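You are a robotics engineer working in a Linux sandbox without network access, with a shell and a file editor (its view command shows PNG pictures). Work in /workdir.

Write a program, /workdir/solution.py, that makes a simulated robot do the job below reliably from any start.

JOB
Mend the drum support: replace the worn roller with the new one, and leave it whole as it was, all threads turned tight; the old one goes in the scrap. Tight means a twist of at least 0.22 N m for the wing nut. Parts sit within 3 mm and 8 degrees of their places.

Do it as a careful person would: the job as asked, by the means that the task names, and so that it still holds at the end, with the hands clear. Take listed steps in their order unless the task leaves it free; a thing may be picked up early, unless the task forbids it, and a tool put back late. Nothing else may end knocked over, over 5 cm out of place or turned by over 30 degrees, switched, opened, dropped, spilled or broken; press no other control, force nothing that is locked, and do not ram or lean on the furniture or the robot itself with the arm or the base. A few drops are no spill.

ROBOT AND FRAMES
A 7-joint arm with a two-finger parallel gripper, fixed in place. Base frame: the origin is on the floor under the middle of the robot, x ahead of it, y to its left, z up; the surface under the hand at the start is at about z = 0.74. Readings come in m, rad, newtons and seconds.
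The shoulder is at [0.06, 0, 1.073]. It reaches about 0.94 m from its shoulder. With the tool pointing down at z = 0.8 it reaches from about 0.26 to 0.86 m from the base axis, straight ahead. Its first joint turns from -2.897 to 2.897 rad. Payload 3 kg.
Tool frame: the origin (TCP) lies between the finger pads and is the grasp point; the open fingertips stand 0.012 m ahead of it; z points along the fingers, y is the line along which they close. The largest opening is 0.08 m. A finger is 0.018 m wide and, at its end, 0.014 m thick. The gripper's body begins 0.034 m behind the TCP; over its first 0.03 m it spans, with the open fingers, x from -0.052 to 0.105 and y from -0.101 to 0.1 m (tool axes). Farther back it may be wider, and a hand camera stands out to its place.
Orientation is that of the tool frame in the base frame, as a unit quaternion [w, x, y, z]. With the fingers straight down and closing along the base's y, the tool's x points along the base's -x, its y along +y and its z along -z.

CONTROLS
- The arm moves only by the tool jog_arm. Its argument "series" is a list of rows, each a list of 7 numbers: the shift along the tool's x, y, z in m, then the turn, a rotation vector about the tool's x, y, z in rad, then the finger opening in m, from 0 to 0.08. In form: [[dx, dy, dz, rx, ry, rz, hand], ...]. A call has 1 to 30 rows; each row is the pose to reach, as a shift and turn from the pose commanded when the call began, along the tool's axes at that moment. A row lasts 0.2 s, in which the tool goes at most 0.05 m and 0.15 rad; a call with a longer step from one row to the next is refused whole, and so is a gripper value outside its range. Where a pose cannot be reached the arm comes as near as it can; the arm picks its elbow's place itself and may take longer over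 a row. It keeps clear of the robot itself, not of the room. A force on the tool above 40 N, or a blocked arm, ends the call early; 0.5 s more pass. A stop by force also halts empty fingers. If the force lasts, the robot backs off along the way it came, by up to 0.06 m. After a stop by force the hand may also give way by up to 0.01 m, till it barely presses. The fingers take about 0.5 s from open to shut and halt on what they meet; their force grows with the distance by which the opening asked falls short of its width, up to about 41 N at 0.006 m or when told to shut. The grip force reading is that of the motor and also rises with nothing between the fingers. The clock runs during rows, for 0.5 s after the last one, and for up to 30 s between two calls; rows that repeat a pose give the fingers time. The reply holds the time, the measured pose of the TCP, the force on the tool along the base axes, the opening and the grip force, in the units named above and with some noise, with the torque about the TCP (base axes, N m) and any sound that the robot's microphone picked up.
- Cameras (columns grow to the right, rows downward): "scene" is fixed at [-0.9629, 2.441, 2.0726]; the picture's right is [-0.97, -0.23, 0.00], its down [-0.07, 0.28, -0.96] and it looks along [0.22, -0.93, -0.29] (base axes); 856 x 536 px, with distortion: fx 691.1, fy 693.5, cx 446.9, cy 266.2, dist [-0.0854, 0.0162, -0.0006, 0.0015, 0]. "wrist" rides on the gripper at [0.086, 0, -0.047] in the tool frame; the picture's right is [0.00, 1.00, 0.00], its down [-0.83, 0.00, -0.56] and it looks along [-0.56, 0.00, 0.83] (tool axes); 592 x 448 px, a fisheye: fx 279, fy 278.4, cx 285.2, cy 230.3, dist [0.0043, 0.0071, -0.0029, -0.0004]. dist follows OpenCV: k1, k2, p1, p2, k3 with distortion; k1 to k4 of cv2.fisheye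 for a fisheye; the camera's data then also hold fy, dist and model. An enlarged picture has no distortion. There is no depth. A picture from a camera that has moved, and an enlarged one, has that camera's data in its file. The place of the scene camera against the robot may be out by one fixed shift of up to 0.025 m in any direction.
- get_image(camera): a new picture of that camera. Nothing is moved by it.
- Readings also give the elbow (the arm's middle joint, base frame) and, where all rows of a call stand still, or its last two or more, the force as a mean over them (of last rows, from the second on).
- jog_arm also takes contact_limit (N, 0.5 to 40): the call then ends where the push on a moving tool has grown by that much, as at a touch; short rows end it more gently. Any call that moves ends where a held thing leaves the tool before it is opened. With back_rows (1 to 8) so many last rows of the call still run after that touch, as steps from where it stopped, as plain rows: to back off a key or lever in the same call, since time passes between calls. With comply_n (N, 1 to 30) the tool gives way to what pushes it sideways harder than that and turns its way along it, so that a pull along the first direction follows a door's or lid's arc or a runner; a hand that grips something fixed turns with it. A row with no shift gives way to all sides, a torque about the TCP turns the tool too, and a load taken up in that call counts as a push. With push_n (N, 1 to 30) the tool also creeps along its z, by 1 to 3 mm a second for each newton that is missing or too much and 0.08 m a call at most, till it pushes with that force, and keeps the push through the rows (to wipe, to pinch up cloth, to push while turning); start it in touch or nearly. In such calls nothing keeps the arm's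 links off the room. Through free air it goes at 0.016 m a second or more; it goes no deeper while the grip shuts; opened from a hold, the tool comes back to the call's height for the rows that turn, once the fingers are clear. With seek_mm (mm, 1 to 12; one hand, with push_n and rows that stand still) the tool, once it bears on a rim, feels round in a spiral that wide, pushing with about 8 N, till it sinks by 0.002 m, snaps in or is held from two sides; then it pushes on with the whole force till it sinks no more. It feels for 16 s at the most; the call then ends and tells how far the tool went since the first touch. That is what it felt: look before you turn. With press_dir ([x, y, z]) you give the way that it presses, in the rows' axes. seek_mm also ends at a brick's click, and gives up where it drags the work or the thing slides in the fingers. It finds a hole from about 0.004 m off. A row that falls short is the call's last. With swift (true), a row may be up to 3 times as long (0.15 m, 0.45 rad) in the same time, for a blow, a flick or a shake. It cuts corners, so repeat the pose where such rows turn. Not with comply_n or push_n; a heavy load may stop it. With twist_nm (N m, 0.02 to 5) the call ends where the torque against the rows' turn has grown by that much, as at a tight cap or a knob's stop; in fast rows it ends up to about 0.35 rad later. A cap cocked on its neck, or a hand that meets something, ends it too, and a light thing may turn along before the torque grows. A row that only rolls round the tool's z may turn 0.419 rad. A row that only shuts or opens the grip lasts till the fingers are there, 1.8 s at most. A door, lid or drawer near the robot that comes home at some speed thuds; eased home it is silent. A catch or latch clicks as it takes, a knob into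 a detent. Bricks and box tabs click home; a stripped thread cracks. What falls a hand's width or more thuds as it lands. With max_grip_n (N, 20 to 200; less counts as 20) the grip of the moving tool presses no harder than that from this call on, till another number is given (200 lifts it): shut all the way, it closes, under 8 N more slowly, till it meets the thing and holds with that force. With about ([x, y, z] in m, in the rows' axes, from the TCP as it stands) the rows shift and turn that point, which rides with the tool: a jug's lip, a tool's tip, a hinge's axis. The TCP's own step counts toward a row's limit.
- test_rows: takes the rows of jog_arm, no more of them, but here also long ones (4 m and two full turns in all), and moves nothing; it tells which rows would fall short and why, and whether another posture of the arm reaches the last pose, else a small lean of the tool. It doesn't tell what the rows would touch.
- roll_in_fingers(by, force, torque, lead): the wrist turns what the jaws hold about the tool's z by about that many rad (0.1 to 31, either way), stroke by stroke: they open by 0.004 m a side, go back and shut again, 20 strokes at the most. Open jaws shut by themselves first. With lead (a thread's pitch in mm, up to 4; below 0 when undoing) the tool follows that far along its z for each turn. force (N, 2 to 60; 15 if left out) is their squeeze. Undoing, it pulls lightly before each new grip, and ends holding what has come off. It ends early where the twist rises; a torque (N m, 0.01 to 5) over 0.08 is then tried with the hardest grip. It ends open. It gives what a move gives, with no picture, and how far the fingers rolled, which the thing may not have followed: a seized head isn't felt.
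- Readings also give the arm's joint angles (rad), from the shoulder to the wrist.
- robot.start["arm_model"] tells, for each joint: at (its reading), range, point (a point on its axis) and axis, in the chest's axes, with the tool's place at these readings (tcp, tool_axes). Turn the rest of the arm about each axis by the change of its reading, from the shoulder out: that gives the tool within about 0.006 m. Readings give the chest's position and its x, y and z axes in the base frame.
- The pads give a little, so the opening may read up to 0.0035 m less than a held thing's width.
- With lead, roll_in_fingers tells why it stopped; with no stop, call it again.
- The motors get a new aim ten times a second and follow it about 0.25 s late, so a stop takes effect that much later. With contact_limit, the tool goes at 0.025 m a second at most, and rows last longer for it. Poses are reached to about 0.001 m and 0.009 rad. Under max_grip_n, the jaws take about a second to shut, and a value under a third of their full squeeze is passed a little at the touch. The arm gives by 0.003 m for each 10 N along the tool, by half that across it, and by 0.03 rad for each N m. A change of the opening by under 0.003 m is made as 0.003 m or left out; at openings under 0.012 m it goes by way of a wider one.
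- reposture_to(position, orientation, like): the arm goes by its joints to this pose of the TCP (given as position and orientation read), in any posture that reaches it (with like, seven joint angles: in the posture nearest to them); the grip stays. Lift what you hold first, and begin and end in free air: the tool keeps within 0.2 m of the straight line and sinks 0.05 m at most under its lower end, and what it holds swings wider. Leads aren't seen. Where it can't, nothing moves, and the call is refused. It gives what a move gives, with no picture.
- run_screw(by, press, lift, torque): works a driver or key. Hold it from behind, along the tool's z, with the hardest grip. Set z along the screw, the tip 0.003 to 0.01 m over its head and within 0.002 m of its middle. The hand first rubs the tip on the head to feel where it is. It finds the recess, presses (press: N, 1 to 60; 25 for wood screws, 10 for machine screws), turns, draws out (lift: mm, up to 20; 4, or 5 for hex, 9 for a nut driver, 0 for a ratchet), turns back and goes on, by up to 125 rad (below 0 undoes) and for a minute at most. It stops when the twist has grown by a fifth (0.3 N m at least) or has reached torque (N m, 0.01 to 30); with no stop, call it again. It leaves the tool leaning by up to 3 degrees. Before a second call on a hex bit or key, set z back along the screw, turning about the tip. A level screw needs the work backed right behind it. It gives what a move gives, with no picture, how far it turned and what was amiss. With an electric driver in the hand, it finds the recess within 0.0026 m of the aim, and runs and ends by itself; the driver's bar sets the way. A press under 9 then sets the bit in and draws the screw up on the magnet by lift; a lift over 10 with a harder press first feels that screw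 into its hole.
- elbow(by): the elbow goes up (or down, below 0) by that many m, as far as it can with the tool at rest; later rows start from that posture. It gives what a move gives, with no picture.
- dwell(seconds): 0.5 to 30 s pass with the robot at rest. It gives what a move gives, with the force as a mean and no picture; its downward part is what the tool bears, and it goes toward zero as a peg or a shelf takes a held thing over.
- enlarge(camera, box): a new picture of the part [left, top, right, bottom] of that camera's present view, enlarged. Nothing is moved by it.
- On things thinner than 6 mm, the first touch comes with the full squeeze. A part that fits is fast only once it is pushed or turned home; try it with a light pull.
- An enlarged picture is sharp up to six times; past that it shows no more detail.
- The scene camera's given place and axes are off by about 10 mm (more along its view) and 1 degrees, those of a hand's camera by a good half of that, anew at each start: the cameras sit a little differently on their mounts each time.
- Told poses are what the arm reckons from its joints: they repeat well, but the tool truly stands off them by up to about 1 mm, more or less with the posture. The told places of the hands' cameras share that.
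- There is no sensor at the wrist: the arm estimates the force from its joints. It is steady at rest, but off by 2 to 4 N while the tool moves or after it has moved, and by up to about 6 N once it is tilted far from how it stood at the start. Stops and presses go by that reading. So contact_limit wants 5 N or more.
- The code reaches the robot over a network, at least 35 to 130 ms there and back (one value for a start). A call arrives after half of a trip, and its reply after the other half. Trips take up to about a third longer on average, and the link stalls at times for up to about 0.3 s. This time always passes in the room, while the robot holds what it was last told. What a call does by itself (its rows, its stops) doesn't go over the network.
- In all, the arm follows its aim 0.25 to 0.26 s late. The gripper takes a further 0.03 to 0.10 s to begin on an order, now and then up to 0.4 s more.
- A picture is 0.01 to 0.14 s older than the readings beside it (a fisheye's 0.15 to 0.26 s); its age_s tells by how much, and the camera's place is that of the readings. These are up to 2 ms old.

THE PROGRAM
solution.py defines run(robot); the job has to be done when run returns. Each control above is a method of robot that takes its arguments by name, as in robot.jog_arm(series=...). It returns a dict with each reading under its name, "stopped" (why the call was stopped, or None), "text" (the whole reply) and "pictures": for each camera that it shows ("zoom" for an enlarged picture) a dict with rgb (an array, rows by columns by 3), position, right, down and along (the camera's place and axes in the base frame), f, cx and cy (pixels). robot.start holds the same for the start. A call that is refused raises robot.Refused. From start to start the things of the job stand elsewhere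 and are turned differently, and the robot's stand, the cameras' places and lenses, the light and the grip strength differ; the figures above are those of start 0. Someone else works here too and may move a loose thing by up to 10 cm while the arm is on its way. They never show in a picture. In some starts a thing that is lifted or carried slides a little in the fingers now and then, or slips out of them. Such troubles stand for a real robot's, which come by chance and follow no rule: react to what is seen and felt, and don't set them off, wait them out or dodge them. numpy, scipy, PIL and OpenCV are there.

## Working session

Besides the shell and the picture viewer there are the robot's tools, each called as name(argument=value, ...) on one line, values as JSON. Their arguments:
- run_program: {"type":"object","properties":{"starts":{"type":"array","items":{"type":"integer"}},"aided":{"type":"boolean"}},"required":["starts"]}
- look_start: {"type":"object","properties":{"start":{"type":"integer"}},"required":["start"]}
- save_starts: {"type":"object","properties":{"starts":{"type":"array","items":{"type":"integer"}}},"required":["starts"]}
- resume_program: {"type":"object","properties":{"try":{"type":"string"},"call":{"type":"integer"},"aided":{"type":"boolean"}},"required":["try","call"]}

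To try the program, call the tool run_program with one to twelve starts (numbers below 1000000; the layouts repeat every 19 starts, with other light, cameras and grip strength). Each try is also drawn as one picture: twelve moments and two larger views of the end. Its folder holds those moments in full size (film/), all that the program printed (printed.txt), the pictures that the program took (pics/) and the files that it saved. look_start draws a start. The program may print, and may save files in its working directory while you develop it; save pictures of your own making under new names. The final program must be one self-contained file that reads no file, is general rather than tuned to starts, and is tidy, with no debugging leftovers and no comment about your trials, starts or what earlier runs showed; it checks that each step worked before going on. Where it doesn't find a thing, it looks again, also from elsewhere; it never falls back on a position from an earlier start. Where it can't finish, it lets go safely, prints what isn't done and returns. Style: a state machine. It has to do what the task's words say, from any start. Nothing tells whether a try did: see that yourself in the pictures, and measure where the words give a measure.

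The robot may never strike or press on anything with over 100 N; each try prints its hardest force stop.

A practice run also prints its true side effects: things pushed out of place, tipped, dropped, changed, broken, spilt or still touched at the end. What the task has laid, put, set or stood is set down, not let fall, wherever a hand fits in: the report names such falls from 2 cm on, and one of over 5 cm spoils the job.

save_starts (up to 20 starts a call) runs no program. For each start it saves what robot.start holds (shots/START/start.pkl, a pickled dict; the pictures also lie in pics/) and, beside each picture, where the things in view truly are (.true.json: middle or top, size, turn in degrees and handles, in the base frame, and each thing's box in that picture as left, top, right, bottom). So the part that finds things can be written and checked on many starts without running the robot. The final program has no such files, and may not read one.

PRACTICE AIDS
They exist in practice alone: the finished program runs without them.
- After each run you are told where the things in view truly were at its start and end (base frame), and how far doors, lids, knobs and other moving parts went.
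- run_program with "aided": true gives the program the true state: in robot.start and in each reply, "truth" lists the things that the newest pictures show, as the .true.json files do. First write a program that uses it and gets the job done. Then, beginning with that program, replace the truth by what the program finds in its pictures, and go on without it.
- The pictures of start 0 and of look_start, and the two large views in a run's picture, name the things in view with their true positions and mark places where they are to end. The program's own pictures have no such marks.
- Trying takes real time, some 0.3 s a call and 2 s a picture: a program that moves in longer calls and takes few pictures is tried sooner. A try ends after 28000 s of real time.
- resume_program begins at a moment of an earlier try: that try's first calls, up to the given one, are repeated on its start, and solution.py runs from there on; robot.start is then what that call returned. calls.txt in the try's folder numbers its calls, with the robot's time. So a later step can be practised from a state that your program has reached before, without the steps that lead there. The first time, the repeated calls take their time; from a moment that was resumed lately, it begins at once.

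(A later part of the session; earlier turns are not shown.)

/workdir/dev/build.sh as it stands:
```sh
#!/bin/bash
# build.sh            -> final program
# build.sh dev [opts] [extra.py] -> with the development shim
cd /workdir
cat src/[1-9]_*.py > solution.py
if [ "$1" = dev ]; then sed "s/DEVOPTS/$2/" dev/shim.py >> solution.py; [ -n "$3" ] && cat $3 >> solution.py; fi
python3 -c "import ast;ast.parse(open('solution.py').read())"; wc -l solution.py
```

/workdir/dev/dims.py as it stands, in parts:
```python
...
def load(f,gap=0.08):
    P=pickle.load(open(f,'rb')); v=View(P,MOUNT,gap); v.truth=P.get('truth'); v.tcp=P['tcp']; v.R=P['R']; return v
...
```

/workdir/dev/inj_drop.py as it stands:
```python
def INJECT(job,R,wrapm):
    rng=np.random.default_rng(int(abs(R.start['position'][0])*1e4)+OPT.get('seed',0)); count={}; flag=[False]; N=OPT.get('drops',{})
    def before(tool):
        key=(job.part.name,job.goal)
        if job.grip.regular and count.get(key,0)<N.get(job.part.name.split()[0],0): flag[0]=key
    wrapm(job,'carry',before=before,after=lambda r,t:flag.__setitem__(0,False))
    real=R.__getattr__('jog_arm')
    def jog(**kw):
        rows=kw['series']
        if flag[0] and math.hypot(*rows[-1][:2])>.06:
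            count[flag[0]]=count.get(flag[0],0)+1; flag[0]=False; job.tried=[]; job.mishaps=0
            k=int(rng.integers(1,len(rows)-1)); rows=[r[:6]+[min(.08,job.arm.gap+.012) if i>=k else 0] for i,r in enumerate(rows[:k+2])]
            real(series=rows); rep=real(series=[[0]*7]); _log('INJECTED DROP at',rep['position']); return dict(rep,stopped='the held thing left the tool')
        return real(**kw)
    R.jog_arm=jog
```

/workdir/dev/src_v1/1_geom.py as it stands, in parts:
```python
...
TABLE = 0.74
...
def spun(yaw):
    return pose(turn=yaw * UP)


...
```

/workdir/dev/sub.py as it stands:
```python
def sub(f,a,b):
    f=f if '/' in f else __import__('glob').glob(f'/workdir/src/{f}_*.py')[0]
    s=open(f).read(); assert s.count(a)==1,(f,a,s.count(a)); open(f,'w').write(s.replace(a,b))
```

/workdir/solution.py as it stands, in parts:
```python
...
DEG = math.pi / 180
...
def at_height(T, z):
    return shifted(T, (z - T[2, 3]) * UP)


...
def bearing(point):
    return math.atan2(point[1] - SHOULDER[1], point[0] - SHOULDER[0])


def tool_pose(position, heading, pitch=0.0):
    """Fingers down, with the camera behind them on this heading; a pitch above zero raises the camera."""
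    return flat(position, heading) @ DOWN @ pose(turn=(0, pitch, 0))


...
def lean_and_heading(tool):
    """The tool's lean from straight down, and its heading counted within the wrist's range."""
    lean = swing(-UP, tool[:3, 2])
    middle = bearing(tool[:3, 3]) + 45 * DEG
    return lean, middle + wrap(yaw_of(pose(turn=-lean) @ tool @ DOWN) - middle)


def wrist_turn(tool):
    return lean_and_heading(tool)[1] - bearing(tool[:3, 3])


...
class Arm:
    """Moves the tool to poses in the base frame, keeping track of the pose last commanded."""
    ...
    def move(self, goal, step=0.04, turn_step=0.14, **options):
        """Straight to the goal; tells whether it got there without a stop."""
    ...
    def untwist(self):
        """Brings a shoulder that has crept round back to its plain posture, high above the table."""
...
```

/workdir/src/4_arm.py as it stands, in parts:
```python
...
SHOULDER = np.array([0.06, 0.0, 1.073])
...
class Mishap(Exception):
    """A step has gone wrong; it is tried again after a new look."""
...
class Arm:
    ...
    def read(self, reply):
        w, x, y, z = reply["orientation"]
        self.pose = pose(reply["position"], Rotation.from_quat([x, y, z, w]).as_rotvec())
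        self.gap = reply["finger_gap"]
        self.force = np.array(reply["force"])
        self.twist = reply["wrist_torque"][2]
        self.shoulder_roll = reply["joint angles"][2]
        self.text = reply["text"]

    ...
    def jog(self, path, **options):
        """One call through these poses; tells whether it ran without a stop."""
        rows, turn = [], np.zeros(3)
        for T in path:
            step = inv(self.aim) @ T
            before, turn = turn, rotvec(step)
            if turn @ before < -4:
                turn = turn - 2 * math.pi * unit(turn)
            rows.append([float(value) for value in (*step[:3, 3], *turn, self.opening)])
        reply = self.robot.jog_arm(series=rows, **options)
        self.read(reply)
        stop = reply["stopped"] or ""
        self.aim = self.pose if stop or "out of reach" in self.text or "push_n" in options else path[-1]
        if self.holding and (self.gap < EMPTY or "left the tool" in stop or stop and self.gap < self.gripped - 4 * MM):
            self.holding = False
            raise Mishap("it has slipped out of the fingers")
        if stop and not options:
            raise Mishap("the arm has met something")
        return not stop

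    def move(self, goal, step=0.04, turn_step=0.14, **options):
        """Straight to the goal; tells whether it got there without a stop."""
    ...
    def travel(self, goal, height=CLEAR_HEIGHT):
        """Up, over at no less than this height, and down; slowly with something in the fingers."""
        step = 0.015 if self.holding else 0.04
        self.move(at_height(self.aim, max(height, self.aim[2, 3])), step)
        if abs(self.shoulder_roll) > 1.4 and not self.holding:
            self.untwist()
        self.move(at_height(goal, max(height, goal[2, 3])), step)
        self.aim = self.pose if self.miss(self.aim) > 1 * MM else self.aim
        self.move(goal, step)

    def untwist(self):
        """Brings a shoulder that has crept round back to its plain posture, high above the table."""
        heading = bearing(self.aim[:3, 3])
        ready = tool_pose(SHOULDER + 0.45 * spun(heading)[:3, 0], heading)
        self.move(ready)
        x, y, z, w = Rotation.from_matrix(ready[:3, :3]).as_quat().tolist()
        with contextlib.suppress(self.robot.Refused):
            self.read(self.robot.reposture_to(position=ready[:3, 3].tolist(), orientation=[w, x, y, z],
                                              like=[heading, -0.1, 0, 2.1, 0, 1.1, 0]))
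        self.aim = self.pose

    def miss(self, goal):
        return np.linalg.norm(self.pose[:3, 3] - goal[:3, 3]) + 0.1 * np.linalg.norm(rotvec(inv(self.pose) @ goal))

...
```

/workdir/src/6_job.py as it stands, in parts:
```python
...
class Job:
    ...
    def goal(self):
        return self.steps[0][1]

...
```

run_program(starts=[63,65,67,77,79,80,81,82], aided=true)

```text
start 63: the program ran to its end; ended at 625 s after 415 calls; force stops 0; side effects: none; picture: runs/031_start63/film.png
truly, at the start (base frame, m): roller middle [0.66, 0.13, 0.764], turned -90.0 degrees; shaft brace middle [0.685, 0.13, 0.795], turned -90.0 degrees; roller middle [0.494, -0.161, 0.752], turned -90.0 degrees; shaft brace middle [0.685, -0.03, 0.795], turned -90.0 degrees; triangle clip middle [0.663, 0.13, 0.78], turned -90.0 degrees; wing nut middle [0.66, 0.13, 0.805], turned -90.0 degrees; triangle clip middle [0.663, -0.03, 0.78], turned -90.0 degrees; wing nut middle [0.66, -0.03, 0.805], turned -90.0 degrees; worn roller middle [0.66, -0.03, 0.764], turned -90.0 degrees; scrap top [0.66, 0.33, 0.744], turned -90.0 degrees
truly, at the end (base frame, m): roller middle [0.66, 0.13, 0.764], turned -90.0 degrees; shaft brace middle [0.685, 0.13, 0.795], turned -90.0 degrees; roller middle [0.494, -0.161, 0.752], turned -90.0 degrees; shaft brace middle [0.499, 0.025, 0.745], turned 141.0 degrees; triangle clip middle [0.663, 0.13, 0.78], turned -90.0 degrees; wing nut middle [0.66, 0.13, 0.805], turned -90.0 degrees; triangle clip middle [0.483, 0.094, 0.744], turned -50.0 degrees; wing nut middle [0.524, -0.068, 0.746], turned -29.0 degrees; worn roller middle [0.66, -0.03, 0.764], turned -90.0 degrees; scrap top [0.66, 0.33, 0.744], turned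 -90.0 degrees
brace: it has slipped out of the fingers
brace: it has slipped out of the fingers
brace: it has slipped out of the fingers
clip: it has slipped out of the fingers
The new roller is fitted and made fast; the worn one is in the scrap tray.
calls 415 pics 76 t 624.6

start 65: the program ran to its end; ended at 466 s after 323 calls; force stops 0; side effects: none; picture: runs/031_start65/film.png
truly, at the start (base frame, m): roller middle [0.516, 0.559, 0.764], turned -45.0 degrees; shaft brace middle [0.534, 0.576, 0.795], turned -45.0 degrees; roller middle [0.539, 0.311, 0.752], turned 24.0 degrees; shaft brace middle [0.647, 0.463, 0.795], turned -45.0 degrees; triangle clip middle [0.518, 0.561, 0.78], turned -45.0 degrees; wing nut middle [0.516, 0.559, 0.805], turned -45.0 degrees; triangle clip middle [0.631, 0.447, 0.78], turned -45.0 degrees; wing nut middle [0.629, 0.446, 0.805], turned -45.0 degrees; worn roller middle [0.629, 0.446, 0.764], turned -45.0 degrees; scrap top [0.375, 0.7, 0.744], turned -45.0 degrees; scrap tray middle [0.375, 0.7, 0.754], turned -45.0 degrees
truly, at the end (base frame, m): roller middle [0.516, 0.559, 0.764], turned -45.0 degrees; shaft brace middle [0.534, 0.576, 0.795], turned -45.0 degrees; roller middle [0.539, 0.311, 0.752], turned 24.0 degrees; shaft brace middle [0.618, 0.234, 0.745], turned -20.0 degrees; triangle clip middle [0.518, 0.561, 0.78], turned -45.0 degrees; wing nut middle [0.516, 0.559, 0.805], turned -45.0 degrees; triangle clip middle [0.496, 0.457, 0.744], turned -43.0 degrees; wing nut middle [0.49, 0.406, 0.752], turned 41.0 degrees; worn roller middle [0.629, 0.446, 0.764], turned -45.0 degrees; scrap top [0.375, 0.7, 0.744], turned -45.0 degrees
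clip: it has slipped out of the fingers
The new roller is fitted and made fast; the worn one is in the scrap tray.
calls 323 pics 55 t 465.8

start 67: the program ran to its end; ended at 526 s after 327 calls; force stops 0; side effects: none; picture: runs/031_start67/film.png
truly, at the start (base frame, m): roller middle [0.66, -0.02, 0.764], turned -90.0 degrees; shaft brace middle [0.685, -0.02, 0.795], turned -90.0 degrees; roller middle [0.467, -0.205, 0.752], turned 132.0 degrees; shaft brace middle [0.685, -0.18, 0.795], turned -90.0 degrees; triangle clip middle [0.663, -0.02, 0.78], turned -90.0 degrees; wing nut middle [0.66, -0.02, 0.805], turned -90.0 degrees; triangle clip middle [0.663, -0.18, 0.78], turned -90.0 degrees; wing nut middle [0.66, -0.18, 0.805], turned -90.0 degrees; worn roller middle [0.66, -0.18, 0.764], turned -90.0 degrees; scrap top [0.66, 0.18, 0.744], turned -90.0 degrees; scrap tray middle [0.66, 0.18, 0.754], turned -90.0 degrees
truly, at the end (base frame, m): roller middle [0.66, -0.02, 0.764], turned -90.0 degrees; shaft brace middle [0.685, -0.02, 0.795], turned -90.0 degrees; roller middle [0.467, -0.205, 0.752], turned 132.0 degrees; shaft brace middle [0.499, -0.014, 0.745], turned 40.0 degrees; triangle clip middle [0.663, -0.02, 0.78], turned -90.0 degrees; wing nut middle [0.66, -0.02, 0.805], turned -90.0 degrees; triangle clip middle [0.62, -0.272, 0.744], turned -90.0 degrees; wing nut middle [0.521, -0.119, 0.752], turned -11.0 degrees; worn roller middle [0.66, -0.18, 0.764], turned -90.0 degrees; scrap top [0.66, 0.18, 0.744], turned -90.0 degrees; scrap tray middle [0.66, 0.18, 0.754], turned -90.0 degrees
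clip: it has slipped out of the fingers
The new roller is fitted and made fast; the worn one is in the scrap tray.
calls 327 pics 57 t 525.5

start 77: the program ran to its end; ended at 455 s after 307 calls; force stops 0; side effects: none; picture: runs/031_start77/film.png
truly, at the start (base frame, m): roller middle [0.66, 0.03, 0.764], turned -90.0 degrees; shaft brace middle [0.685, 0.03, 0.795], turned -90.0 degrees; roller middle [0.651, -0.339, 0.752], turned -74.0 degrees; shaft brace middle [0.685, -0.13, 0.795], turned -90.0 degrees; triangle clip middle [0.663, 0.03, 0.78], turned -90.0 degrees; wing nut middle [0.66, 0.03, 0.805], turned -90.0 degrees; triangle clip middle [0.663, -0.13, 0.78], turned -90.0 degrees; wing nut middle [0.66, -0.13, 0.805], turned -90.0 degrees; worn roller middle [0.66, -0.13, 0.764], turned -90.0 degrees; scrap top [0.66, 0.23, 0.744], turned -90.0 degrees
truly, at the end (base frame, m): roller middle [0.66, 0.03, 0.764], turned -90.0 degrees; shaft brace middle [0.685, 0.03, 0.795], turned -90.0 degrees; roller middle [0.651, -0.339, 0.752], turned -74.0 degrees; shaft brace middle [0.507, -0.159, 0.745], turned -158.0 degrees; triangle clip middle [0.663, 0.03, 0.78], turned -90.0 degrees; wing nut middle [0.66, 0.03, 0.805], turned -90.0 degrees; triangle clip middle [0.577, -0.154, 0.744], turned -87.0 degrees; wing nut middle [0.52, -0.111, 0.752], turned -17.0 degrees; worn roller middle [0.66, -0.13, 0.764], turned -90.0 degrees; scrap top [0.66, 0.23, 0.744], turned -90.0 degrees; scrap tray middle [0.66, 0.23, 0.754], turned -90.0 degrees
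clip: it has slipped out of the fingers
The new roller is fitted and made fast; the worn one is in the scrap tray.
calls 307 pics 56 t 454.2

start 79: the program ran to its end; ended at 437 s after 310 calls; force stops 0; side effects: none; picture: runs/031_start79/film.png
truly, at the start (base frame, m): roller middle [0.41, 0.594, 0.764], turned -45.0 degrees; shaft brace middle [0.428, 0.612, 0.795], turned -45.0 degrees; roller middle [0.675, 0.437, 0.752], turned -168.0 degrees; shaft brace middle [0.541, 0.499, 0.795], turned -45.0 degrees; triangle clip middle [0.412, 0.596, 0.78], turned -45.0 degrees; wing nut middle [0.41, 0.594, 0.805], turned -45.0 degrees; triangle clip middle [0.525, 0.483, 0.78], turned -45.0 degrees; wing nut middle [0.523, 0.481, 0.805], turned -45.0 degrees; worn roller middle [0.523, 0.481, 0.764], turned -45.0 degrees; scrap top [0.269, 0.735, 0.744], turned -45.0 degrees
truly, at the end (base frame, m): roller middle [0.41, 0.594, 0.764], turned -45.0 degrees; shaft brace middle [0.428, 0.612, 0.795], turned -45.0 degrees; roller middle [0.675, 0.437, 0.752], turned -168.0 degrees; shaft brace middle [0.385, 0.412, 0.745], turned -171.0 degrees; triangle clip middle [0.412, 0.596, 0.78], turned -45.0 degrees; wing nut middle [0.41, 0.594, 0.805], turned -45.0 degrees; triangle clip middle [0.525, 0.483, 0.78], turned -45.0 degrees; wing nut middle [0.444, 0.381, 0.752], turned 47.0 degrees; worn roller middle [0.523, 0.481, 0.764], turned -45.0 degrees; scrap top [0.269, 0.735, 0.744], turned -45.0 degrees; scrap tray middle [0.269, 0.735, 0.754], turned -45.0 degrees; leaflet middle [0.614, 0.78, 0.873], turned -54.0 degrees
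Stopped, as row 1 steps farther than a row can; nothing moved. Not done: taking off the clip; scrapping the worn roller; fitting the new roller; fitting the clip; fitting the brace; fitting the wing nut.
calls 309 pics 52 t 437.4

start 80: the program ran to its end; ended at 491 s after 331 calls; force stops 0; side effects: none; picture: runs/031_start80/film.png
truly, at the start (base frame, m): roller middle [0.61, 0.03, 0.764], turned -90.0 degrees; shaft brace middle [0.635, 0.03, 0.795], turned -90.0 degrees; roller middle [0.73, -0.11, 0.752], turned -65.0 degrees; shaft brace middle [0.635, -0.13, 0.795], turned -90.0 degrees; triangle clip middle [0.613, 0.03, 0.78], turned -90.0 degrees; wing nut middle [0.61, 0.03, 0.805], turned -90.0 degrees; triangle clip middle [0.613, -0.13, 0.78], turned -90.0 degrees; wing nut middle [0.61, -0.13, 0.805], turned -90.0 degrees; worn roller middle [0.61, -0.13, 0.764], turned -90.0 degrees; scrap top [0.61, 0.23, 0.744], turned -90.0 degrees; scrap tray middle [0.61, 0.23, 0.754], turned -90.0 degrees
truly, at the end (base frame, m): roller middle [0.61, 0.03, 0.764], turned -90.0 degrees; shaft brace middle [0.635, 0.03, 0.795], turned -90.0 degrees; roller middle [0.73, -0.11, 0.752], turned -65.0 degrees; shaft brace middle [0.444, -0.053, 0.745], turned 131.0 degrees; triangle clip middle [0.613, 0.03, 0.78], turned -90.0 degrees; wing nut middle [0.61, 0.03, 0.805], turned -90.0 degrees; triangle clip middle [0.534, -0.163, 0.744], turned -86.0 degrees; wing nut middle [0.47, -0.11, 0.752], turned -16.0 degrees; worn roller middle [0.61, -0.13, 0.764], turned -90.0 degrees; scrap top [0.61, 0.23, 0.744], turned -90.0 degrees; scrap tray middle [0.61, 0.23, 0.754], turned -90.0 degrees
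clip: it has slipped out of the fingers
The new roller is fitted and made fast; the worn one is in the scrap tray.
calls 331 pics 59 t 490.2

start 81: the program ran to its end; ended at 498 s after 320 calls; force stops 0; side effects: none; picture: runs/031_start81/film.png
truly, at the start (base frame, m): roller middle [0.61, 0.03, 0.764], turned -90.0 degrees; shaft brace middle [0.635, 0.03, 0.795], turned -90.0 degrees; roller middle [0.539, -0.312, 0.752], turned -163.0 degrees; shaft brace middle [0.635, -0.13, 0.795], turned -90.0 degrees; triangle clip middle [0.613, 0.03, 0.78], turned -90.0 degrees; wing nut middle [0.61, 0.03, 0.805], turned -90.0 degrees; triangle clip middle [0.613, -0.13, 0.78], turned -90.0 degrees; wing nut middle [0.61, -0.13, 0.805], turned -90.0 degrees; worn roller middle [0.61, -0.13, 0.764], turned -90.0 degrees; scrap top [0.61, 0.23, 0.744], turned -90.0 degrees
truly, at the end (base frame, m): roller middle [0.61, 0.03, 0.764], turned -90.0 degrees; shaft brace middle [0.635, 0.03, 0.795], turned -90.0 degrees; roller middle [0.539, -0.312, 0.752], turned -163.0 degrees; shaft brace middle [0.447, -0.051, 0.745], turned 131.0 degrees; triangle clip middle [0.613, 0.03, 0.78], turned -90.0 degrees; wing nut middle [0.61, 0.03, 0.805], turned -90.0 degrees; triangle clip middle [0.488, -0.203, 0.744], turned -128.0 degrees; wing nut middle [0.471, -0.111, 0.752], turned -17.0 degrees; worn roller middle [0.61, -0.13, 0.764], turned -90.0 degrees; scrap top [0.61, 0.23, 0.744], turned -90.0 degrees; leaflet middle [0.822, 0.004, 0.873], turned -94.0 degrees; scrap tray middle [0.61, 0.23, 0.754], turned -90.0 degrees
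clip: it has slipped out of the fingers
The new roller is fitted and made fast; the worn one is in the scrap tray.
calls 320 pics 56 t 497.3

start 82: the program ran to its end; ended at 523 s after 348 calls; force stops 0; side effects: none; picture: runs/031_start82/film.png
truly, at the start (base frame, m): roller middle [0.66, 0.13, 0.764], turned -90.0 degrees; shaft brace middle [0.685, 0.13, 0.795], turned -90.0 degrees; roller middle [0.494, -0.162, 0.752], turned -90.0 degrees; shaft brace middle [0.685, -0.03, 0.795], turned -90.0 degrees; triangle clip middle [0.663, 0.13, 0.78], turned -90.0 degrees; wing nut middle [0.66, 0.13, 0.805], turned -90.0 degrees; triangle clip middle [0.663, -0.03, 0.78], turned -90.0 degrees; wing nut middle [0.66, -0.03, 0.805], turned -90.0 degrees; worn roller middle [0.66, -0.03, 0.764], turned -90.0 degrees; scrap top [0.66, 0.33, 0.744], turned -90.0 degrees
truly, at the end (base frame, m): roller middle [0.66, 0.13, 0.764], turned -90.0 degrees; shaft brace middle [0.685, 0.13, 0.795], turned -90.0 degrees; roller middle [0.494, -0.162, 0.752], turned -90.0 degrees; shaft brace middle [0.498, 0.024, 0.745], turned 141.0 degrees; triangle clip middle [0.663, 0.13, 0.78], turned -90.0 degrees; wing nut middle [0.66, 0.13, 0.805], turned -90.0 degrees; triangle clip middle [0.621, -0.126, 0.744], turned -89.0 degrees; wing nut middle [0.52, -0.03, 0.752], turned -10.0 degrees; worn roller middle [0.66, -0.03, 0.764], turned -90.0 degrees; scrap top [0.66, 0.33, 0.744], turned -90.0 degrees
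brace: the fingers have not closed on it properly
clip: it has slipped out of the fingers
The new roller is fitted and made fast; the worn one is in the scrap tray.
calls 348 pics 64 t 522.3
```

```bash
cd /workdir && for s in 63 65 67 77 79 80 81 82; do echo == $s; python3 dev/sum.py 031_start$s | cut -c1-150 | grep -v '^$' | head -24; done; grep -c slide_ runs/031_*/trace.txt | tr '\n' ' '; tail -14 runs/031_start79/trace.txt | cut -c1-200
```

```text
== 63
 it has slipped out of the fingers @166
  0.86 [0.6849 -0.0301 0.7951] y-179 t0.1/0 e0.1 | 0.026 True p 0 l 0 gap 0.0254
  0.8 [0.5195 0.0496 0.745] y6 t0.5/0 e0.6
DROP brace call 194 z0] | 0.026 False p 0 l -180 gap 0.0254
  0.84 [0.4405 0.0699 0.7447] y10 t0.4/0 e0.5
DROP brace call 216 z0] | 0.026 False p 50 l -130 gap 0.0254
 it has slipped out of the fingers @234
  0.81 [0.517 -0.036 0.7452] y-25 t0.2/0 e0.2 after 1 max 0.0 | 0.026 True p 0 l 0 gap 0.0254
  0.8 [0.5208 0.0492 0.7448] y-174 t0.5/0 e0.8
DROP brace call 276 z0] | 0.026 False p 0 l 180 gap 0.0254
 it has slipped out of the fingers @290
  0.81 [0.4415 0.0176 0.7448] y41 t0.6/0 e0.6
DROP brace call 293 z0] | 0.026 False p 50 l -130 gap 0.0254
  0.79 [0.4987 0.0691 0.745] y141 t179.2/180 e0.7 after 1 max 0.37
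DROP brace call 323 z0] | 0.0261 False p 50 l -130 gap 0.0252
  0.82 [0.4996 0.0248 0.7446] y51 t0.8/0 e0.6 after 1 max 0.0
DROP clip call 402 z0.8287]
  0.87 [0.4838 0.0942 0.7432] y40 t1.0/0 e0.8
== 65
DROP brace call 185 z0] | 0.026 False p 0 l 180 gap 0.0254
  0.84 [0.3892 0.3851 0.745] y-86 t0.7/0 e0.2
DROP brace call 208 z0] | 0.026 False p 50 l -130 gap 0.0254
  0.78 [0.6185 0.236 0.7455] y70 t179.5/180 e0.5 after 1 max 0.0
DROP brace call 234 z0] | 0.026 False p 50 l -131 gap 0.0254
  0.85 [0.6176 0.234 0.745] y70 t0.7/0 e0.4 after 1 max 0.0
DROP clip call 310 z0.8282]
  0.91 [0.4907 0.4554 0.7439] y167 t0.8/0 e5.3
== 67
DROP brace call 180 z0] | 0.026 False p 0 l 180 gap 0.0255
  0.89 [0.5202 -0.2989 0.7451] y147 t0.3/0 e0.2
DROP brace call 202 z0] | 0.026 False p 50 l -130 gap 0.0253
  0.76 [0.5012 -0.0177 0.7452] y130 t179.7/105 e31.8 after 1 max 0.33
DROP brace call 228 z0] | 0.026 False p 50 l -130 gap 0.0253
  0.83 [0.4989 -0.0136 0.7449] y130 t0.6/0 e0.4 after 1 max 0.0
DROP clip call 310 z0.8283]
  0.92 [0.6208 -0.2712 0.7439] y-0 t0.3/0 e0.8
== 77
DROP brace call 183 z0] | 0.026 False p 50 l -130 gap 0.0252
  0.79 [0.5027 -0.1414 0.7455] y125 t179.7/180 e0.6 after 1 max 0.0
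DROP brace call 205 z0] | 0.026 False p 50 l -130 gap 0.0252
  0.79 [0.5068 -0.1587 0.7452] y112 t0.6/0 e0.3 after 1 max 0.0
DROP clip call 281 z0.8291]
  0.83 [0.5725 -0.157 0.7442] y-117 t0.8/0 e4.5 after 1 max 0.0
== 79
DROP brace call 180 z0] | 0.026 False p 0 l -180 gap 0.0255
  0.86 [0.502 0.3213 0.745] y171 t0.1/0 e1.3
DROP brace call 203 z0] | 0.026 False p 50 l -130 gap 0.0255
  0.81 [0.3476 0.4353 0.7448] y-171 t179.6/180 e1.4 after 1 max 0.0
DROP brace call 227 z0] | 0.026 False p 50 l -130 gap 0.0255
  0.66 [0.3843 0.413 0.7448] y99 t3.2/0 e1.0 after 1 max 0.0
== 80
DROP brace call 178 z0] | 0.026 False p 0 l -180 gap 0.0255
  0.82 [0.4508 -0.1904 0.7447] y-71 t0.7/0 e0.4
DROP brace call 201 z0] | 0.026 False p 50 l -130 gap 0.0252
  0.78 [0.4513 -0.0084 0.7446] y-49 t179.3/180 e0.6 after 1 max 0.0
DROP brace call 228 z0] | 0.0261 False p 50 l -130 gap 0.0255
  0.78 [0.4443 -0.0528 0.745] y41 t1.0/0 e0.3 after 1 max 0.0
DROP clip call 303 z0.829]
  0.84 [0.5299 -0.1611 0.7438] y124 t1.7/0 e4.1 after 1 max 0.0
== 81
DROP brace call 179 z0] | 0.026 False p 0 l -180 gap 0.0254
  0.9 [0.3899 -0.1701 0.7453] y152 t0.2/0 e0.3
DROP brace call 201 z0] | 0.026 False p 50 l -130 gap 0.0254
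  0.61 [0.4492 -0.0081 0.7491] y131 t17.8/179 e4.1
  0.76 [0.4497 -0.0082 0.7462] y131 t178.5/179 e1.2
DROP brace call 227 z0] | 0.026 False p 50 l -129 gap 0.0254
  0.87 [0.4462 -0.0513 0.745] y41 t0.4/0 e0.8 after 1 max 0.0
DROP clip call 306 z0.8295]
  0.93 [0.4856 -0.1983 0.7436] y83 t0.1/0 e4.7
== 82
DROP brace call 183 z0] | 0.026 False p 0 l 180 gap 0.0254
  0.92 [0.4401 0.0688 0.745] y-170 t0.2/0 e0.2
DROP brace call 206 z0]
 the fingers have not closed on it properly @216
  0.86 [0.3741 0.1245 0.7453] y-165 t0.2/0 e0.5 after 1 max 0.0
DROP brace call 223 z0] | 0.026 False p 50 l -130 gap 0.0252
  0.8 [0.4957 0.0684 0.7448] y142 t179.9/104 e32.2 after 1 max 0.0
DROP brace call 259 z0] | 0.026 False p 50 l -130 gap 0.0254
  0.87 [0.4984 0.0234 0.7445] y-129 t0.5/0 e0.6 after 1 max 0.0
DROP clip call 332 z0.8288]
  0.87 [0.6216 -0.1264 0.7437] y1 t0.2/0 e0.6
runs/031_start63/trace.txt:0 runs/031_start65/trace.txt:0 runs/031_start67/trace.txt:0 runs/031_start77/trace.txt:0 runs/031_start79/trace.txt:0 runs/031_start80/trace.txt:0 runs/031_start81/trace.txt:0 runs/031_start82/trace.txt:0       q [(0.78+0.01j), (0.77+0.01j), 0.34, (0.43+0.02j), 0.27]
      #299 t428.2 {} p[0.389, 0.429, 0.8556] F[-1.3, 0.4, -1.0] T-0.16 gap0.0365  [] REACH
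      #300 t429.0 {} p[0.3918, 0.4298, 0.8555] F[-0.9, -0.1, -1.4] T-0.18 gap0.0365  [] REACH
      pic 52 call 301
  confirm 0.73 clip [0.5252 0.4849 0.7792] yaw45 tilt0.5 e[ 0.2  1.9 -0.8] dyaw0.1 ttilt0
      q [0.73, 0.29]
pick_clip call 301 t429.0 p[0.3918 0.4299 0.8557] gap0.0365 push1.6
      #302 t431.0 {} p[0.3941, 0.4297, 0.854] F[-0.3, -0.8, -1.8] T-0.11 gap0.0525  [] REACH
      #303 t431.7 {} p[0.3968, 0.4306, 0.8524] F[-0.7, -0.7, -2.9] T-0.1 gap0.0525  [] REACH
      #304 t432.5 {} p[0.3988, 0.4315, 0.8511] F[0.3, -0.9, -2.3] T-0.13 gap0.0525  [] REACH
      #305 t433.2 {} p[0.3995, 0.4322, 0.8495] F[-0.6, -1.2, -1.8] T-0.12 gap0.0525  [] REACH
      #306 t434.8 {'contact_limit': 6} p[0.4048, 0.4332, 0.8462] F[-1.5, -2.0, -1.6] T-0.11 gap0.0525  [] REACH
      #307 t435.7 {'contact_limit': 6} p[0.407, 0.4334, 0.844] F[-0.9, -1.8, -1.8] T-0.11 gap0.0525  [] REACH
      #309 t437.4 {} p[0.4056, 0.4324, 0.8548] F[-0.3, 0.5, -1.4] T-0.16 gap0.0624  [] REACH
```

```bash
cd /workdir && grep -n -E "JOINTS|UNTWIST|REACH|^[a-z]+_" runs/031_start79/trace.txt | sed -n '/call 2[0-9][0-9]/,$p' | cut -c1-170 | head -70; grep -c REACH runs/02[4-8]*/trace.txt runs/03*/trace.txt | grep -v ':0' | tr '\n' ' '; python3 - <<'E'
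import pickle
s=pickle.load(open(sorted(__import__('glob').glob('/workdir/shots/*/start.pkl'))[0],'rb')); print(s['arm_model'])
E
```

```text
97:release_brace call 201 t275.3 p[0.502  0.3216 0.7532] gap0.0255 push1.0
98:check_brace call 203 t277.4 p[0.5009 0.3215 0.7835] gap0.0356 push1.0
107:pick_brace call 211 t288.1 p[0.38   0.4239 1.073 ] gap0.0356 push0.1
111:lift_brace call 217 t300.4 p[0.5401 0.3153 0.7557] gap0.0255 push0.7
112:park_brace call 218 t302.4 p[0.5398 0.3157 0.7751] gap0.0255 push-1.7
113:  JOINTS 220 [-0.274, 1.388, 1.377, 2.489, -2.44, 1.782, 2.073] [0.3623, 0.4383, 0.8571] [0.3842, -0.007, 1.115]
116:release_brace call 225 t315.6 p[0.3623 0.4385 0.8147] gap0.0255 push0.8
117:check_brace call 227 t317.9 p[0.3632 0.4386 0.8445] gap0.0365 push-0.7
121:  JOINTS 232 [-0.602, 1.295, 2.004, 2.288, -1.082, 1.691, 0.833] [0.3217, 0.365, 1.0725] [0.3451, -0.1049, 1.192]
123:  UNTWIST [0.846, -0.291, 0.094, 2.381, 0.033, 1.054, -0.024] [0.323 0.366 1.073]
141:pick_brace call 249 t360.3 p[0.3796 0.4228 1.0723] gap0.0365 push-0.2
147:lift_brace call 256 t375.3 p[0.3102 0.4306 0.7555] gap0.0255 push0.8
148:park_brace call 257 t377.3 p[0.3094 0.431  0.7754] gap0.0255 push0.5
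154:release_brace call 265 t390.9 p[0.3847 0.4224 0.8161] gap0.0255 push0.6
155:check_brace call 267 t393.0 p[0.3845 0.4223 0.8461] gap0.0365 push-0.4
156:      #269 t395.9 {} p[0.3936, 0.4466, 0.8498] F[-1.6, 0.0, -0.9] T-0.19 gap0.0365  [] REACH
157:      #270 t396.6 {} p[0.3935, 0.4457, 0.8489] F[-1.3, -1.3, -0.4] T-0.14 gap0.0365  [] REACH
161:      #273 t399.2 {} p[0.3901, 0.4446, 0.8479] F[-0.3, -0.6, -2.2] T-0.17 gap0.0365  [] REACH
162:      #274 t400.2 {} p[0.3881, 0.4432, 0.8475] F[-0.4, -1.3, -2.1] T-0.2 gap0.0365  [] REACH
167:      #277 t402.5 {} p[0.3869, 0.4428, 0.8525] F[-1.2, -1.1, -2.4] T-0.22 gap0.0365  [] REACH
168:      #278 t403.3 {} p[0.3861, 0.4414, 0.8549] F[-0.6, -1.5, -3.4] T-0.27 gap0.0365  [] REACH
171:      #280 t405.0 {} p[0.3875, 0.4406, 0.8549] F[-0.8, -1.0, -2.8] T-0.23 gap0.0365  [] REACH
172:      #281 t405.8 {} p[0.3867, 0.4401, 0.855] F[-0.7, -0.4, -3.2] T-0.2 gap0.0365  [] REACH
176:      #283 t415.2 {} p[0.3871, 0.44, 0.8542] F[-1.0, -0.4, -2.4] T-0.19 gap0.0365  [] REACH
177:      #284 t416.0 {} p[0.3871, 0.4389, 0.8528] F[-0.4, -0.9, -1.5] T-0.17 gap0.0365  [] REACH
181:      #286 t417.8 {} p[0.3856, 0.4359, 0.8521] F[-0.2, -0.8, -1.4] T-0.19 gap0.0365  [] REACH
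182:      #287 t418.7 {} p[0.3839, 0.432, 0.8498] F[-0.3, -1.0, 0.2] T-0.19 gap0.0365  [] REACH
186:      #290 t421.6 {} p[0.3845, 0.4319, 0.8517] F[-0.3, -0.4, -0.2] T-0.18 gap0.0365  [] REACH
187:      #291 t422.4 {} p[0.3841, 0.4312, 0.8538] F[-0.5, 0.1, -0.4] T-0.21 gap0.0365  [] REACH
189:next_step_clip call 292 t422.4 p[0.3841 0.4309 0.8536] gap0.0365 push2.6
190:      #293 t423.8 {} p[0.3843, 0.4298, 0.8555] F[-1.6, -1.0, -2.0] T-0.26 gap0.0365  [] REACH
191:      #294 t424.6 {} p[0.385, 0.4282, 0.8567] F[-1.3, 0.3, -2.6] T-0.22 gap0.0365  [] REACH
193:check_clip call 295 t424.6 p[0.3851 0.4284 0.8568] gap0.0365 push0.4
194:      #296 t426.0 {} p[0.3854, 0.4281, 0.8566] F[-1.3, 0.6, -2.4] T-0.22 gap0.0365  [] REACH
195:      #297 t426.8 {} p[0.3868, 0.4285, 0.8567] F[-1.9, -0.1, -1.9] T-0.24 gap0.0365  [] REACH
199:      #299 t428.2 {} p[0.389, 0.429, 0.8556] F[-1.3, 0.4, -1.0] T-0.16 gap0.0365  [] REACH
200:      #300 t429.0 {} p[0.3918, 0.4298, 0.8555] F[-0.9, -0.1, -1.4] T-0.18 gap0.0365  [] REACH
204:pick_clip call 301 t429.0 p[0.3918 0.4299 0.8557] gap0.0365 push1.6
205:      #302 t431.0 {} p[0.3941, 0.4297, 0.854] F[-0.3, -0.8, -1.8] T-0.11 gap0.0525  [] REACH
206:      #303 t431.7 {} p[0.3968, 0.4306, 0.8524] F[-0.7, -0.7, -2.9] T-0.1 gap0.0525  [] REACH
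207:      #304 t432.5 {} p[0.3988, 0.4315, 0.8511] F[0.3, -0.9, -2.3] T-0.13 gap0.0525  [] REACH
208:      #305 t433.2 {} p[0.3995, 0.4322, 0.8495] F[-0.6, -1.2, -1.8] T-0.12 gap0.0525  [] REACH
209:      #306 t434.8 {'contact_limit': 6} p[0.4048, 0.4332, 0.8462] F[-1.5, -2.0, -1.6] T-0.11 gap0.0525  [] REACH
210:      #307 t435.7 {'contact_limit': 6} p[0.407, 0.4334, 0.844] F[-0.9, -1.8, -1.8] T-0.11 gap0.0525  [] REACH
211:      #309 t437.4 {} p[0.4056, 0.4324, 0.8548] F[-0.3, 0.5, -1.4] T-0.16 gap0.0624  [] REACH
runs/026_start51/trace.txt:1 runs/031_start67/trace.txt:1 runs/031_start79/trace.txt:27 {'at': [0.86533, -0.01431, 0.0075, 2.24886, 0.0, 0.9067, 0.87441], 'range': [[-2.86234, 2.86234], [-1.72788, 1.72788], [-2.86234, 2.86234], [0.10472, 3.03687], [-2.86234, 2.86234], [-0.57596, 3.12414], [-3.64774, 2.07694]], 'point': [[0.06, 0.0, 0.0], [0.06, 0.0, 0.0], [0.0571, -0.0034, 0.316], [0.1101, 0.0598, 0.3171], [0.3372, 0.3304, 0.1456], [0.3372, 0.3304, 0.1456], [0.3937, 0.3979, 0.0386]], 'axis': [[0.0, 0.0, 1.0], [-0.7613, 0.6484, 0.0], [-0.0093, -0.0109, 0.9999], [-0.7661, 0.6427, -0.0001], [0.5063, 0.6034, -0.6161], [-0.7661, 0.6427, -0.0001], [0.0003, 0.0003, -1.0]], 'slides': [False, False, False, False, False, False, False], 'tcp': [0.3938, 0.3979, -0.0614], 'tool_axes': [[-1.0, 0.0017, -0.0003], [0.0017, 1.0, 0.0003], [0.0003, 0.0003, -1.0]]}
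```

```bash
cd /workdir && grep REACH -B3 runs/026_start51/trace.txt runs/031_start67/trace.txt | cut -c1-200; cat src/[1-5]_*.py > solution.py && cat >> solution.py <<'E'

def run(robot):
    arm=Arm(robot); arm.opening=.0365; J=[robot.start['joint angles']]
    rd=arm.read
    def read(r):
        rd(r); l,h=lean_and_heading(arm.pose); print(r['joint angles'],r['position'],(l/DEG).round(),round(wrist_turn(arm.pose)/DEG),r['elbow'], [x for x in r['text'].split('\n') if 'reach' in x][:1])
    arm.read=read; read(robot.start)
    arm.move(at_height(arm.aim,.85))
    g=tool_pose((.40,.45,.85),bearing((.4,.45)))
    arm.move(g); arm.move(g)
    arm.move(at_height(arm.aim,1.0))
    arm.move(at_height(g,1.0))
    arm.untwist()
    arm.move(g)
E
```

```text
runs/026_start51/trace.txt-      pic 37 call 216
runs/026_start51/trace.txt-      q [0.94, 0.95, 0.94]
runs/026_start51/trace.txt-  grip [-0.3 -0.3 -1.6] [-0.9 -0.8  0.9] wing nut [0.49   0.3965 0.7791] yaw32 tilt21.3 e[-0.  -0.5  0.1] dyaw2.6 ttilt21
runs/026_start51/trace.txt:      #219 t325.6 {'contact_limit': 6} p[0.4927, 0.4017, 0.7651] F[-0.2, 0.7, 0.6] T0.11 gap0.0349  [] REACH
--
runs/031_start67/trace.txt-      pic 32 call 212
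runs/031_start67/trace.txt-INJECTED FLIP at [0, 0, 0]
runs/031_start67/trace.txt-pick_brace call 212 t313.4 p[ 0.5178 -0.0744  1.0723] gap0.0363 push-0.4
runs/031_start67/trace.txt:      #214 t318.9 {} p[0.5729, -0.3342, 0.7895] F[0.3, -1.5, -0.9] T0.01 gap0.0334  [] REACH
```

resume_program(try="031_start79", call=267, aided=true)

```text
start 79: the program ran to its end; ended at 405 s after 8 calls; force stops 0; side effects: none; picture: runs/032_start79/film.png
truly, at the start (base frame, m): roller middle [0.41, 0.594, 0.764], turned -45.0 degrees; shaft brace middle [0.428, 0.612, 0.795], turned -45.0 degrees; roller middle [0.675, 0.437, 0.752], turned -168.0 degrees; shaft brace middle [0.541, 0.499, 0.795], turned -45.0 degrees; triangle clip middle [0.412, 0.596, 0.78], turned -45.0 degrees; wing nut middle [0.41, 0.594, 0.805], turned -45.0 degrees; triangle clip middle [0.525, 0.483, 0.78], turned -45.0 degrees; wing nut middle [0.523, 0.481, 0.805], turned -45.0 degrees; worn roller middle [0.523, 0.481, 0.764], turned -45.0 degrees; scrap top [0.269, 0.735, 0.744], turned -45.0 degrees
truly, at the end (base frame, m): roller middle [0.41, 0.594, 0.764], turned -45.0 degrees; shaft brace middle [0.428, 0.612, 0.795], turned -45.0 degrees; roller middle [0.675, 0.437, 0.752], turned -168.0 degrees; shaft brace middle [0.385, 0.412, 0.745], turned -171.0 degrees; triangle clip middle [0.412, 0.596, 0.78], turned -45.0 degrees; wing nut middle [0.41, 0.594, 0.805], turned -45.0 degrees; triangle clip middle [0.525, 0.483, 0.78], turned -45.0 degrees; wing nut middle [0.444, 0.381, 0.752], turned 47.0 degrees; worn roller middle [0.523, 0.481, 0.764], turned -45.0 degrees; scrap top [0.269, 0.735, 0.744], turned -45.0 degrees; scrap tray middle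 [0.269, 0.735, 0.754], turned -45.0 degrees; leaflet middle [0.614, 0.78, 0.873], turned -54.0 degrees
[-0.328, 1.063, 0.881, 2.065, -2.32, -0.276, 0.803] [0.3847, 0.4223, 0.8462] [53.  9.  0.] 47 [0.366, -0.0368, 1.1811] []
[-0.326, 1.051, 0.883, 2.066, -2.313, -0.281, 0.806] [0.385, 0.4233, 0.8502] [53.  9.  0.] 47 [0.365, -0.0358, 1.185] []
[0.656, 0.642, 0.061, 1.789, -2.513, -0.571, 2.058] [0.3926, 0.4377, 0.8495] [24.  4.  0.] 20 [0.259, 0.1599, 1.2762] ['out of reach, approached as far as the arm can: row 8 (row 8: joint 6, 7 at its end (1 is at the shoulder); short by 0.003 m and 0.07 rad)']
[0.677, 0.642, 0.044, 1.787, -2.522, -0.567, 2.082] [0.3924, 0.4372, 0.8481] [23.  3.  0.] 20 [0.2569, 0.163, 1.2771] ['out of reach, approached as far as the arm can: row 1 (row 1: joint 6, 7 at its end (1 is at the shoulder); short by 0.003 m and 0.087 rad)']
[0.674, 0.618, 0.045, 1.805, -2.515, -0.569, 2.075] [0.3912, 0.4366, 0.8565] [24.  3.  0.] 20 [0.253, 0.1589, 1.283] ['out of reach, approached as far as the arm can: row 1 (row 1: joint 6, 7 at its end (1 is at the shoulder); short by 0.029 m and 0.0 rad)']
[0.684, 0.606, 0.038, 1.815, -2.519, -0.56, 2.087] [0.3907, 0.4355, 0.8587] [24.  2.  0.] 19 [0.25, 0.159, 1.2858] ['out of reach, approached as far as the arm can: row 1 (row 1: joint 6, 7 at its end (1 is at the shoulder); short by 0.022 m and 0.087 rad)']
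[0.714, 0.595, 0.003, 1.822, -2.505, -0.572, 2.093] [0.389, 0.4341, 0.8622] [23.  2.  0.] 19 [0.2451, 0.161, 1.289] ['out of reach, approached as far as the arm can: row 1 (row 1: joint 6, 7 at its end (1 is at the shoulder); short by 0.035 m and 0.087 rad)']
[0.801, -0.297, 0.113, 2.384, 0.04, 1.051, -0.035] [0.3316, 0.3586, 1.0732] [0. 0. 0.] 0 [0.0439, -0.0029, 1.3992] []
[0.84, 0.394, 0.08, 2.168, -0.063, 0.585, 0.047] [0.4009, 0.4493, 0.8502] [-0.  0.  0.] 0 [0.1871, 0.151, 1.3328] []
```

```bash
cd /workdir && cat > /tmp/e.py <<'E'
exec(open('/workdir/dev/sub.py').read())
sub('4','''        self.shoulder_roll = reply["joint angles"][2]
''','''        self.twisted = max(abs(reply["joint angles"][k]) for k in (2, 4)) > 1.4
''')
sub('4','''tells whether it ran without a stop."""
        rows''','''tells whether it ran to its end."""
        rows''')
sub('4','''        stop = reply["stopped"] or ""
        self.aim = self.pose if stop or "out of reach" in self.text or "push_n" in options else path[-1]
''','''        stop, short = reply["stopped"] or "", "out of reach" in self.text
        self.aim = self.pose if stop or short or "push_n" in options else path[-1]
''')
sub('4','''        return not stop

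''','''        return not (stop or short)

''')
sub('4','''        step = 0.015 if self.holding else 0.04
        self.move(at_height(self.aim, max(height, self.aim[2, 3])), step)
        if abs(self.shoulder_roll) > 1.4 and not self.holding:
            self.untwist()
        self.move(at_height(goal, max(height, goal[2, 3])), step)
''','''        step = 0.015 if self.holding else 0.04
        over = at_height(goal, max(height, goal[2, 3]))
        self.move(at_height(self.aim, max(height, self.aim[2, 3])), step)
        if self.twisted and not self.holding:
            self.untwist()
        if not self.move(over, step) and self.miss(over) > 0.01:
            self.untwist()
            if not self.move(over, step) and self.miss(over) > 0.02 and goal[2, 3] < height:
                raise Mishap("the arm cannot reach there")
''')
sub('4','''        """Brings a shoulder that has crept round back to its plain posture, high above the table."""
        heading = bearing(self.aim[:3, 3])
        ready = tool_pose(SHOULDER + 0.45 * spun(heading)[:3, 0], heading)
''','''        """Brings an arm whose shoulder or wrist has crept round back to its plain posture, high above the table."""
        heading = bearing(self.aim[:3, 3])
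        ready = tool_pose(SHOULDER + 0.45 * spun(heading)[:3, 0], heading)
        self.move(at_height(self.aim, max(self.aim[2, 3], TABLE + 0.22)))
''')
E
python3 /tmp/e.py; grep -n "push_n" src/*.py | cut -c1-140; python3 - <<'E'
import re,glob
# how often would the new posture test fire in ordinary runs?
for d in sorted(glob.glob('/workdir/runs/025_*'))[:12]:
    L=open(d+'/trace.txt').read(); print(d[-7:],L.count('UNTWIST'),end=' | ')
E
```

```text
src/4_arm.py:96:        self.aim = self.pose if stop or short or "push_n" in options else path[-1]
src/4_arm.py:161:        self.jog([self.aim] * 12, push_n=newtons, **options)
src/6_job.py:337:        arm.move(shifted(arm.aim, self.grip.slide), step=2 * MM, push_n=8)
start50 0 | start51 0 | start52 0 | start53 0 | start54 0 | start55 1 | start56 0 | start57 0 | start58 0 | start59 0 | start60 0 | start61 1 | 
```

```bash
cd /workdir && dev/build.sh dev "save=1,seed=3,drops=dict(brace=2,clip=1)" dev/inj_drop.py
```

```text
1856 solution.py
```

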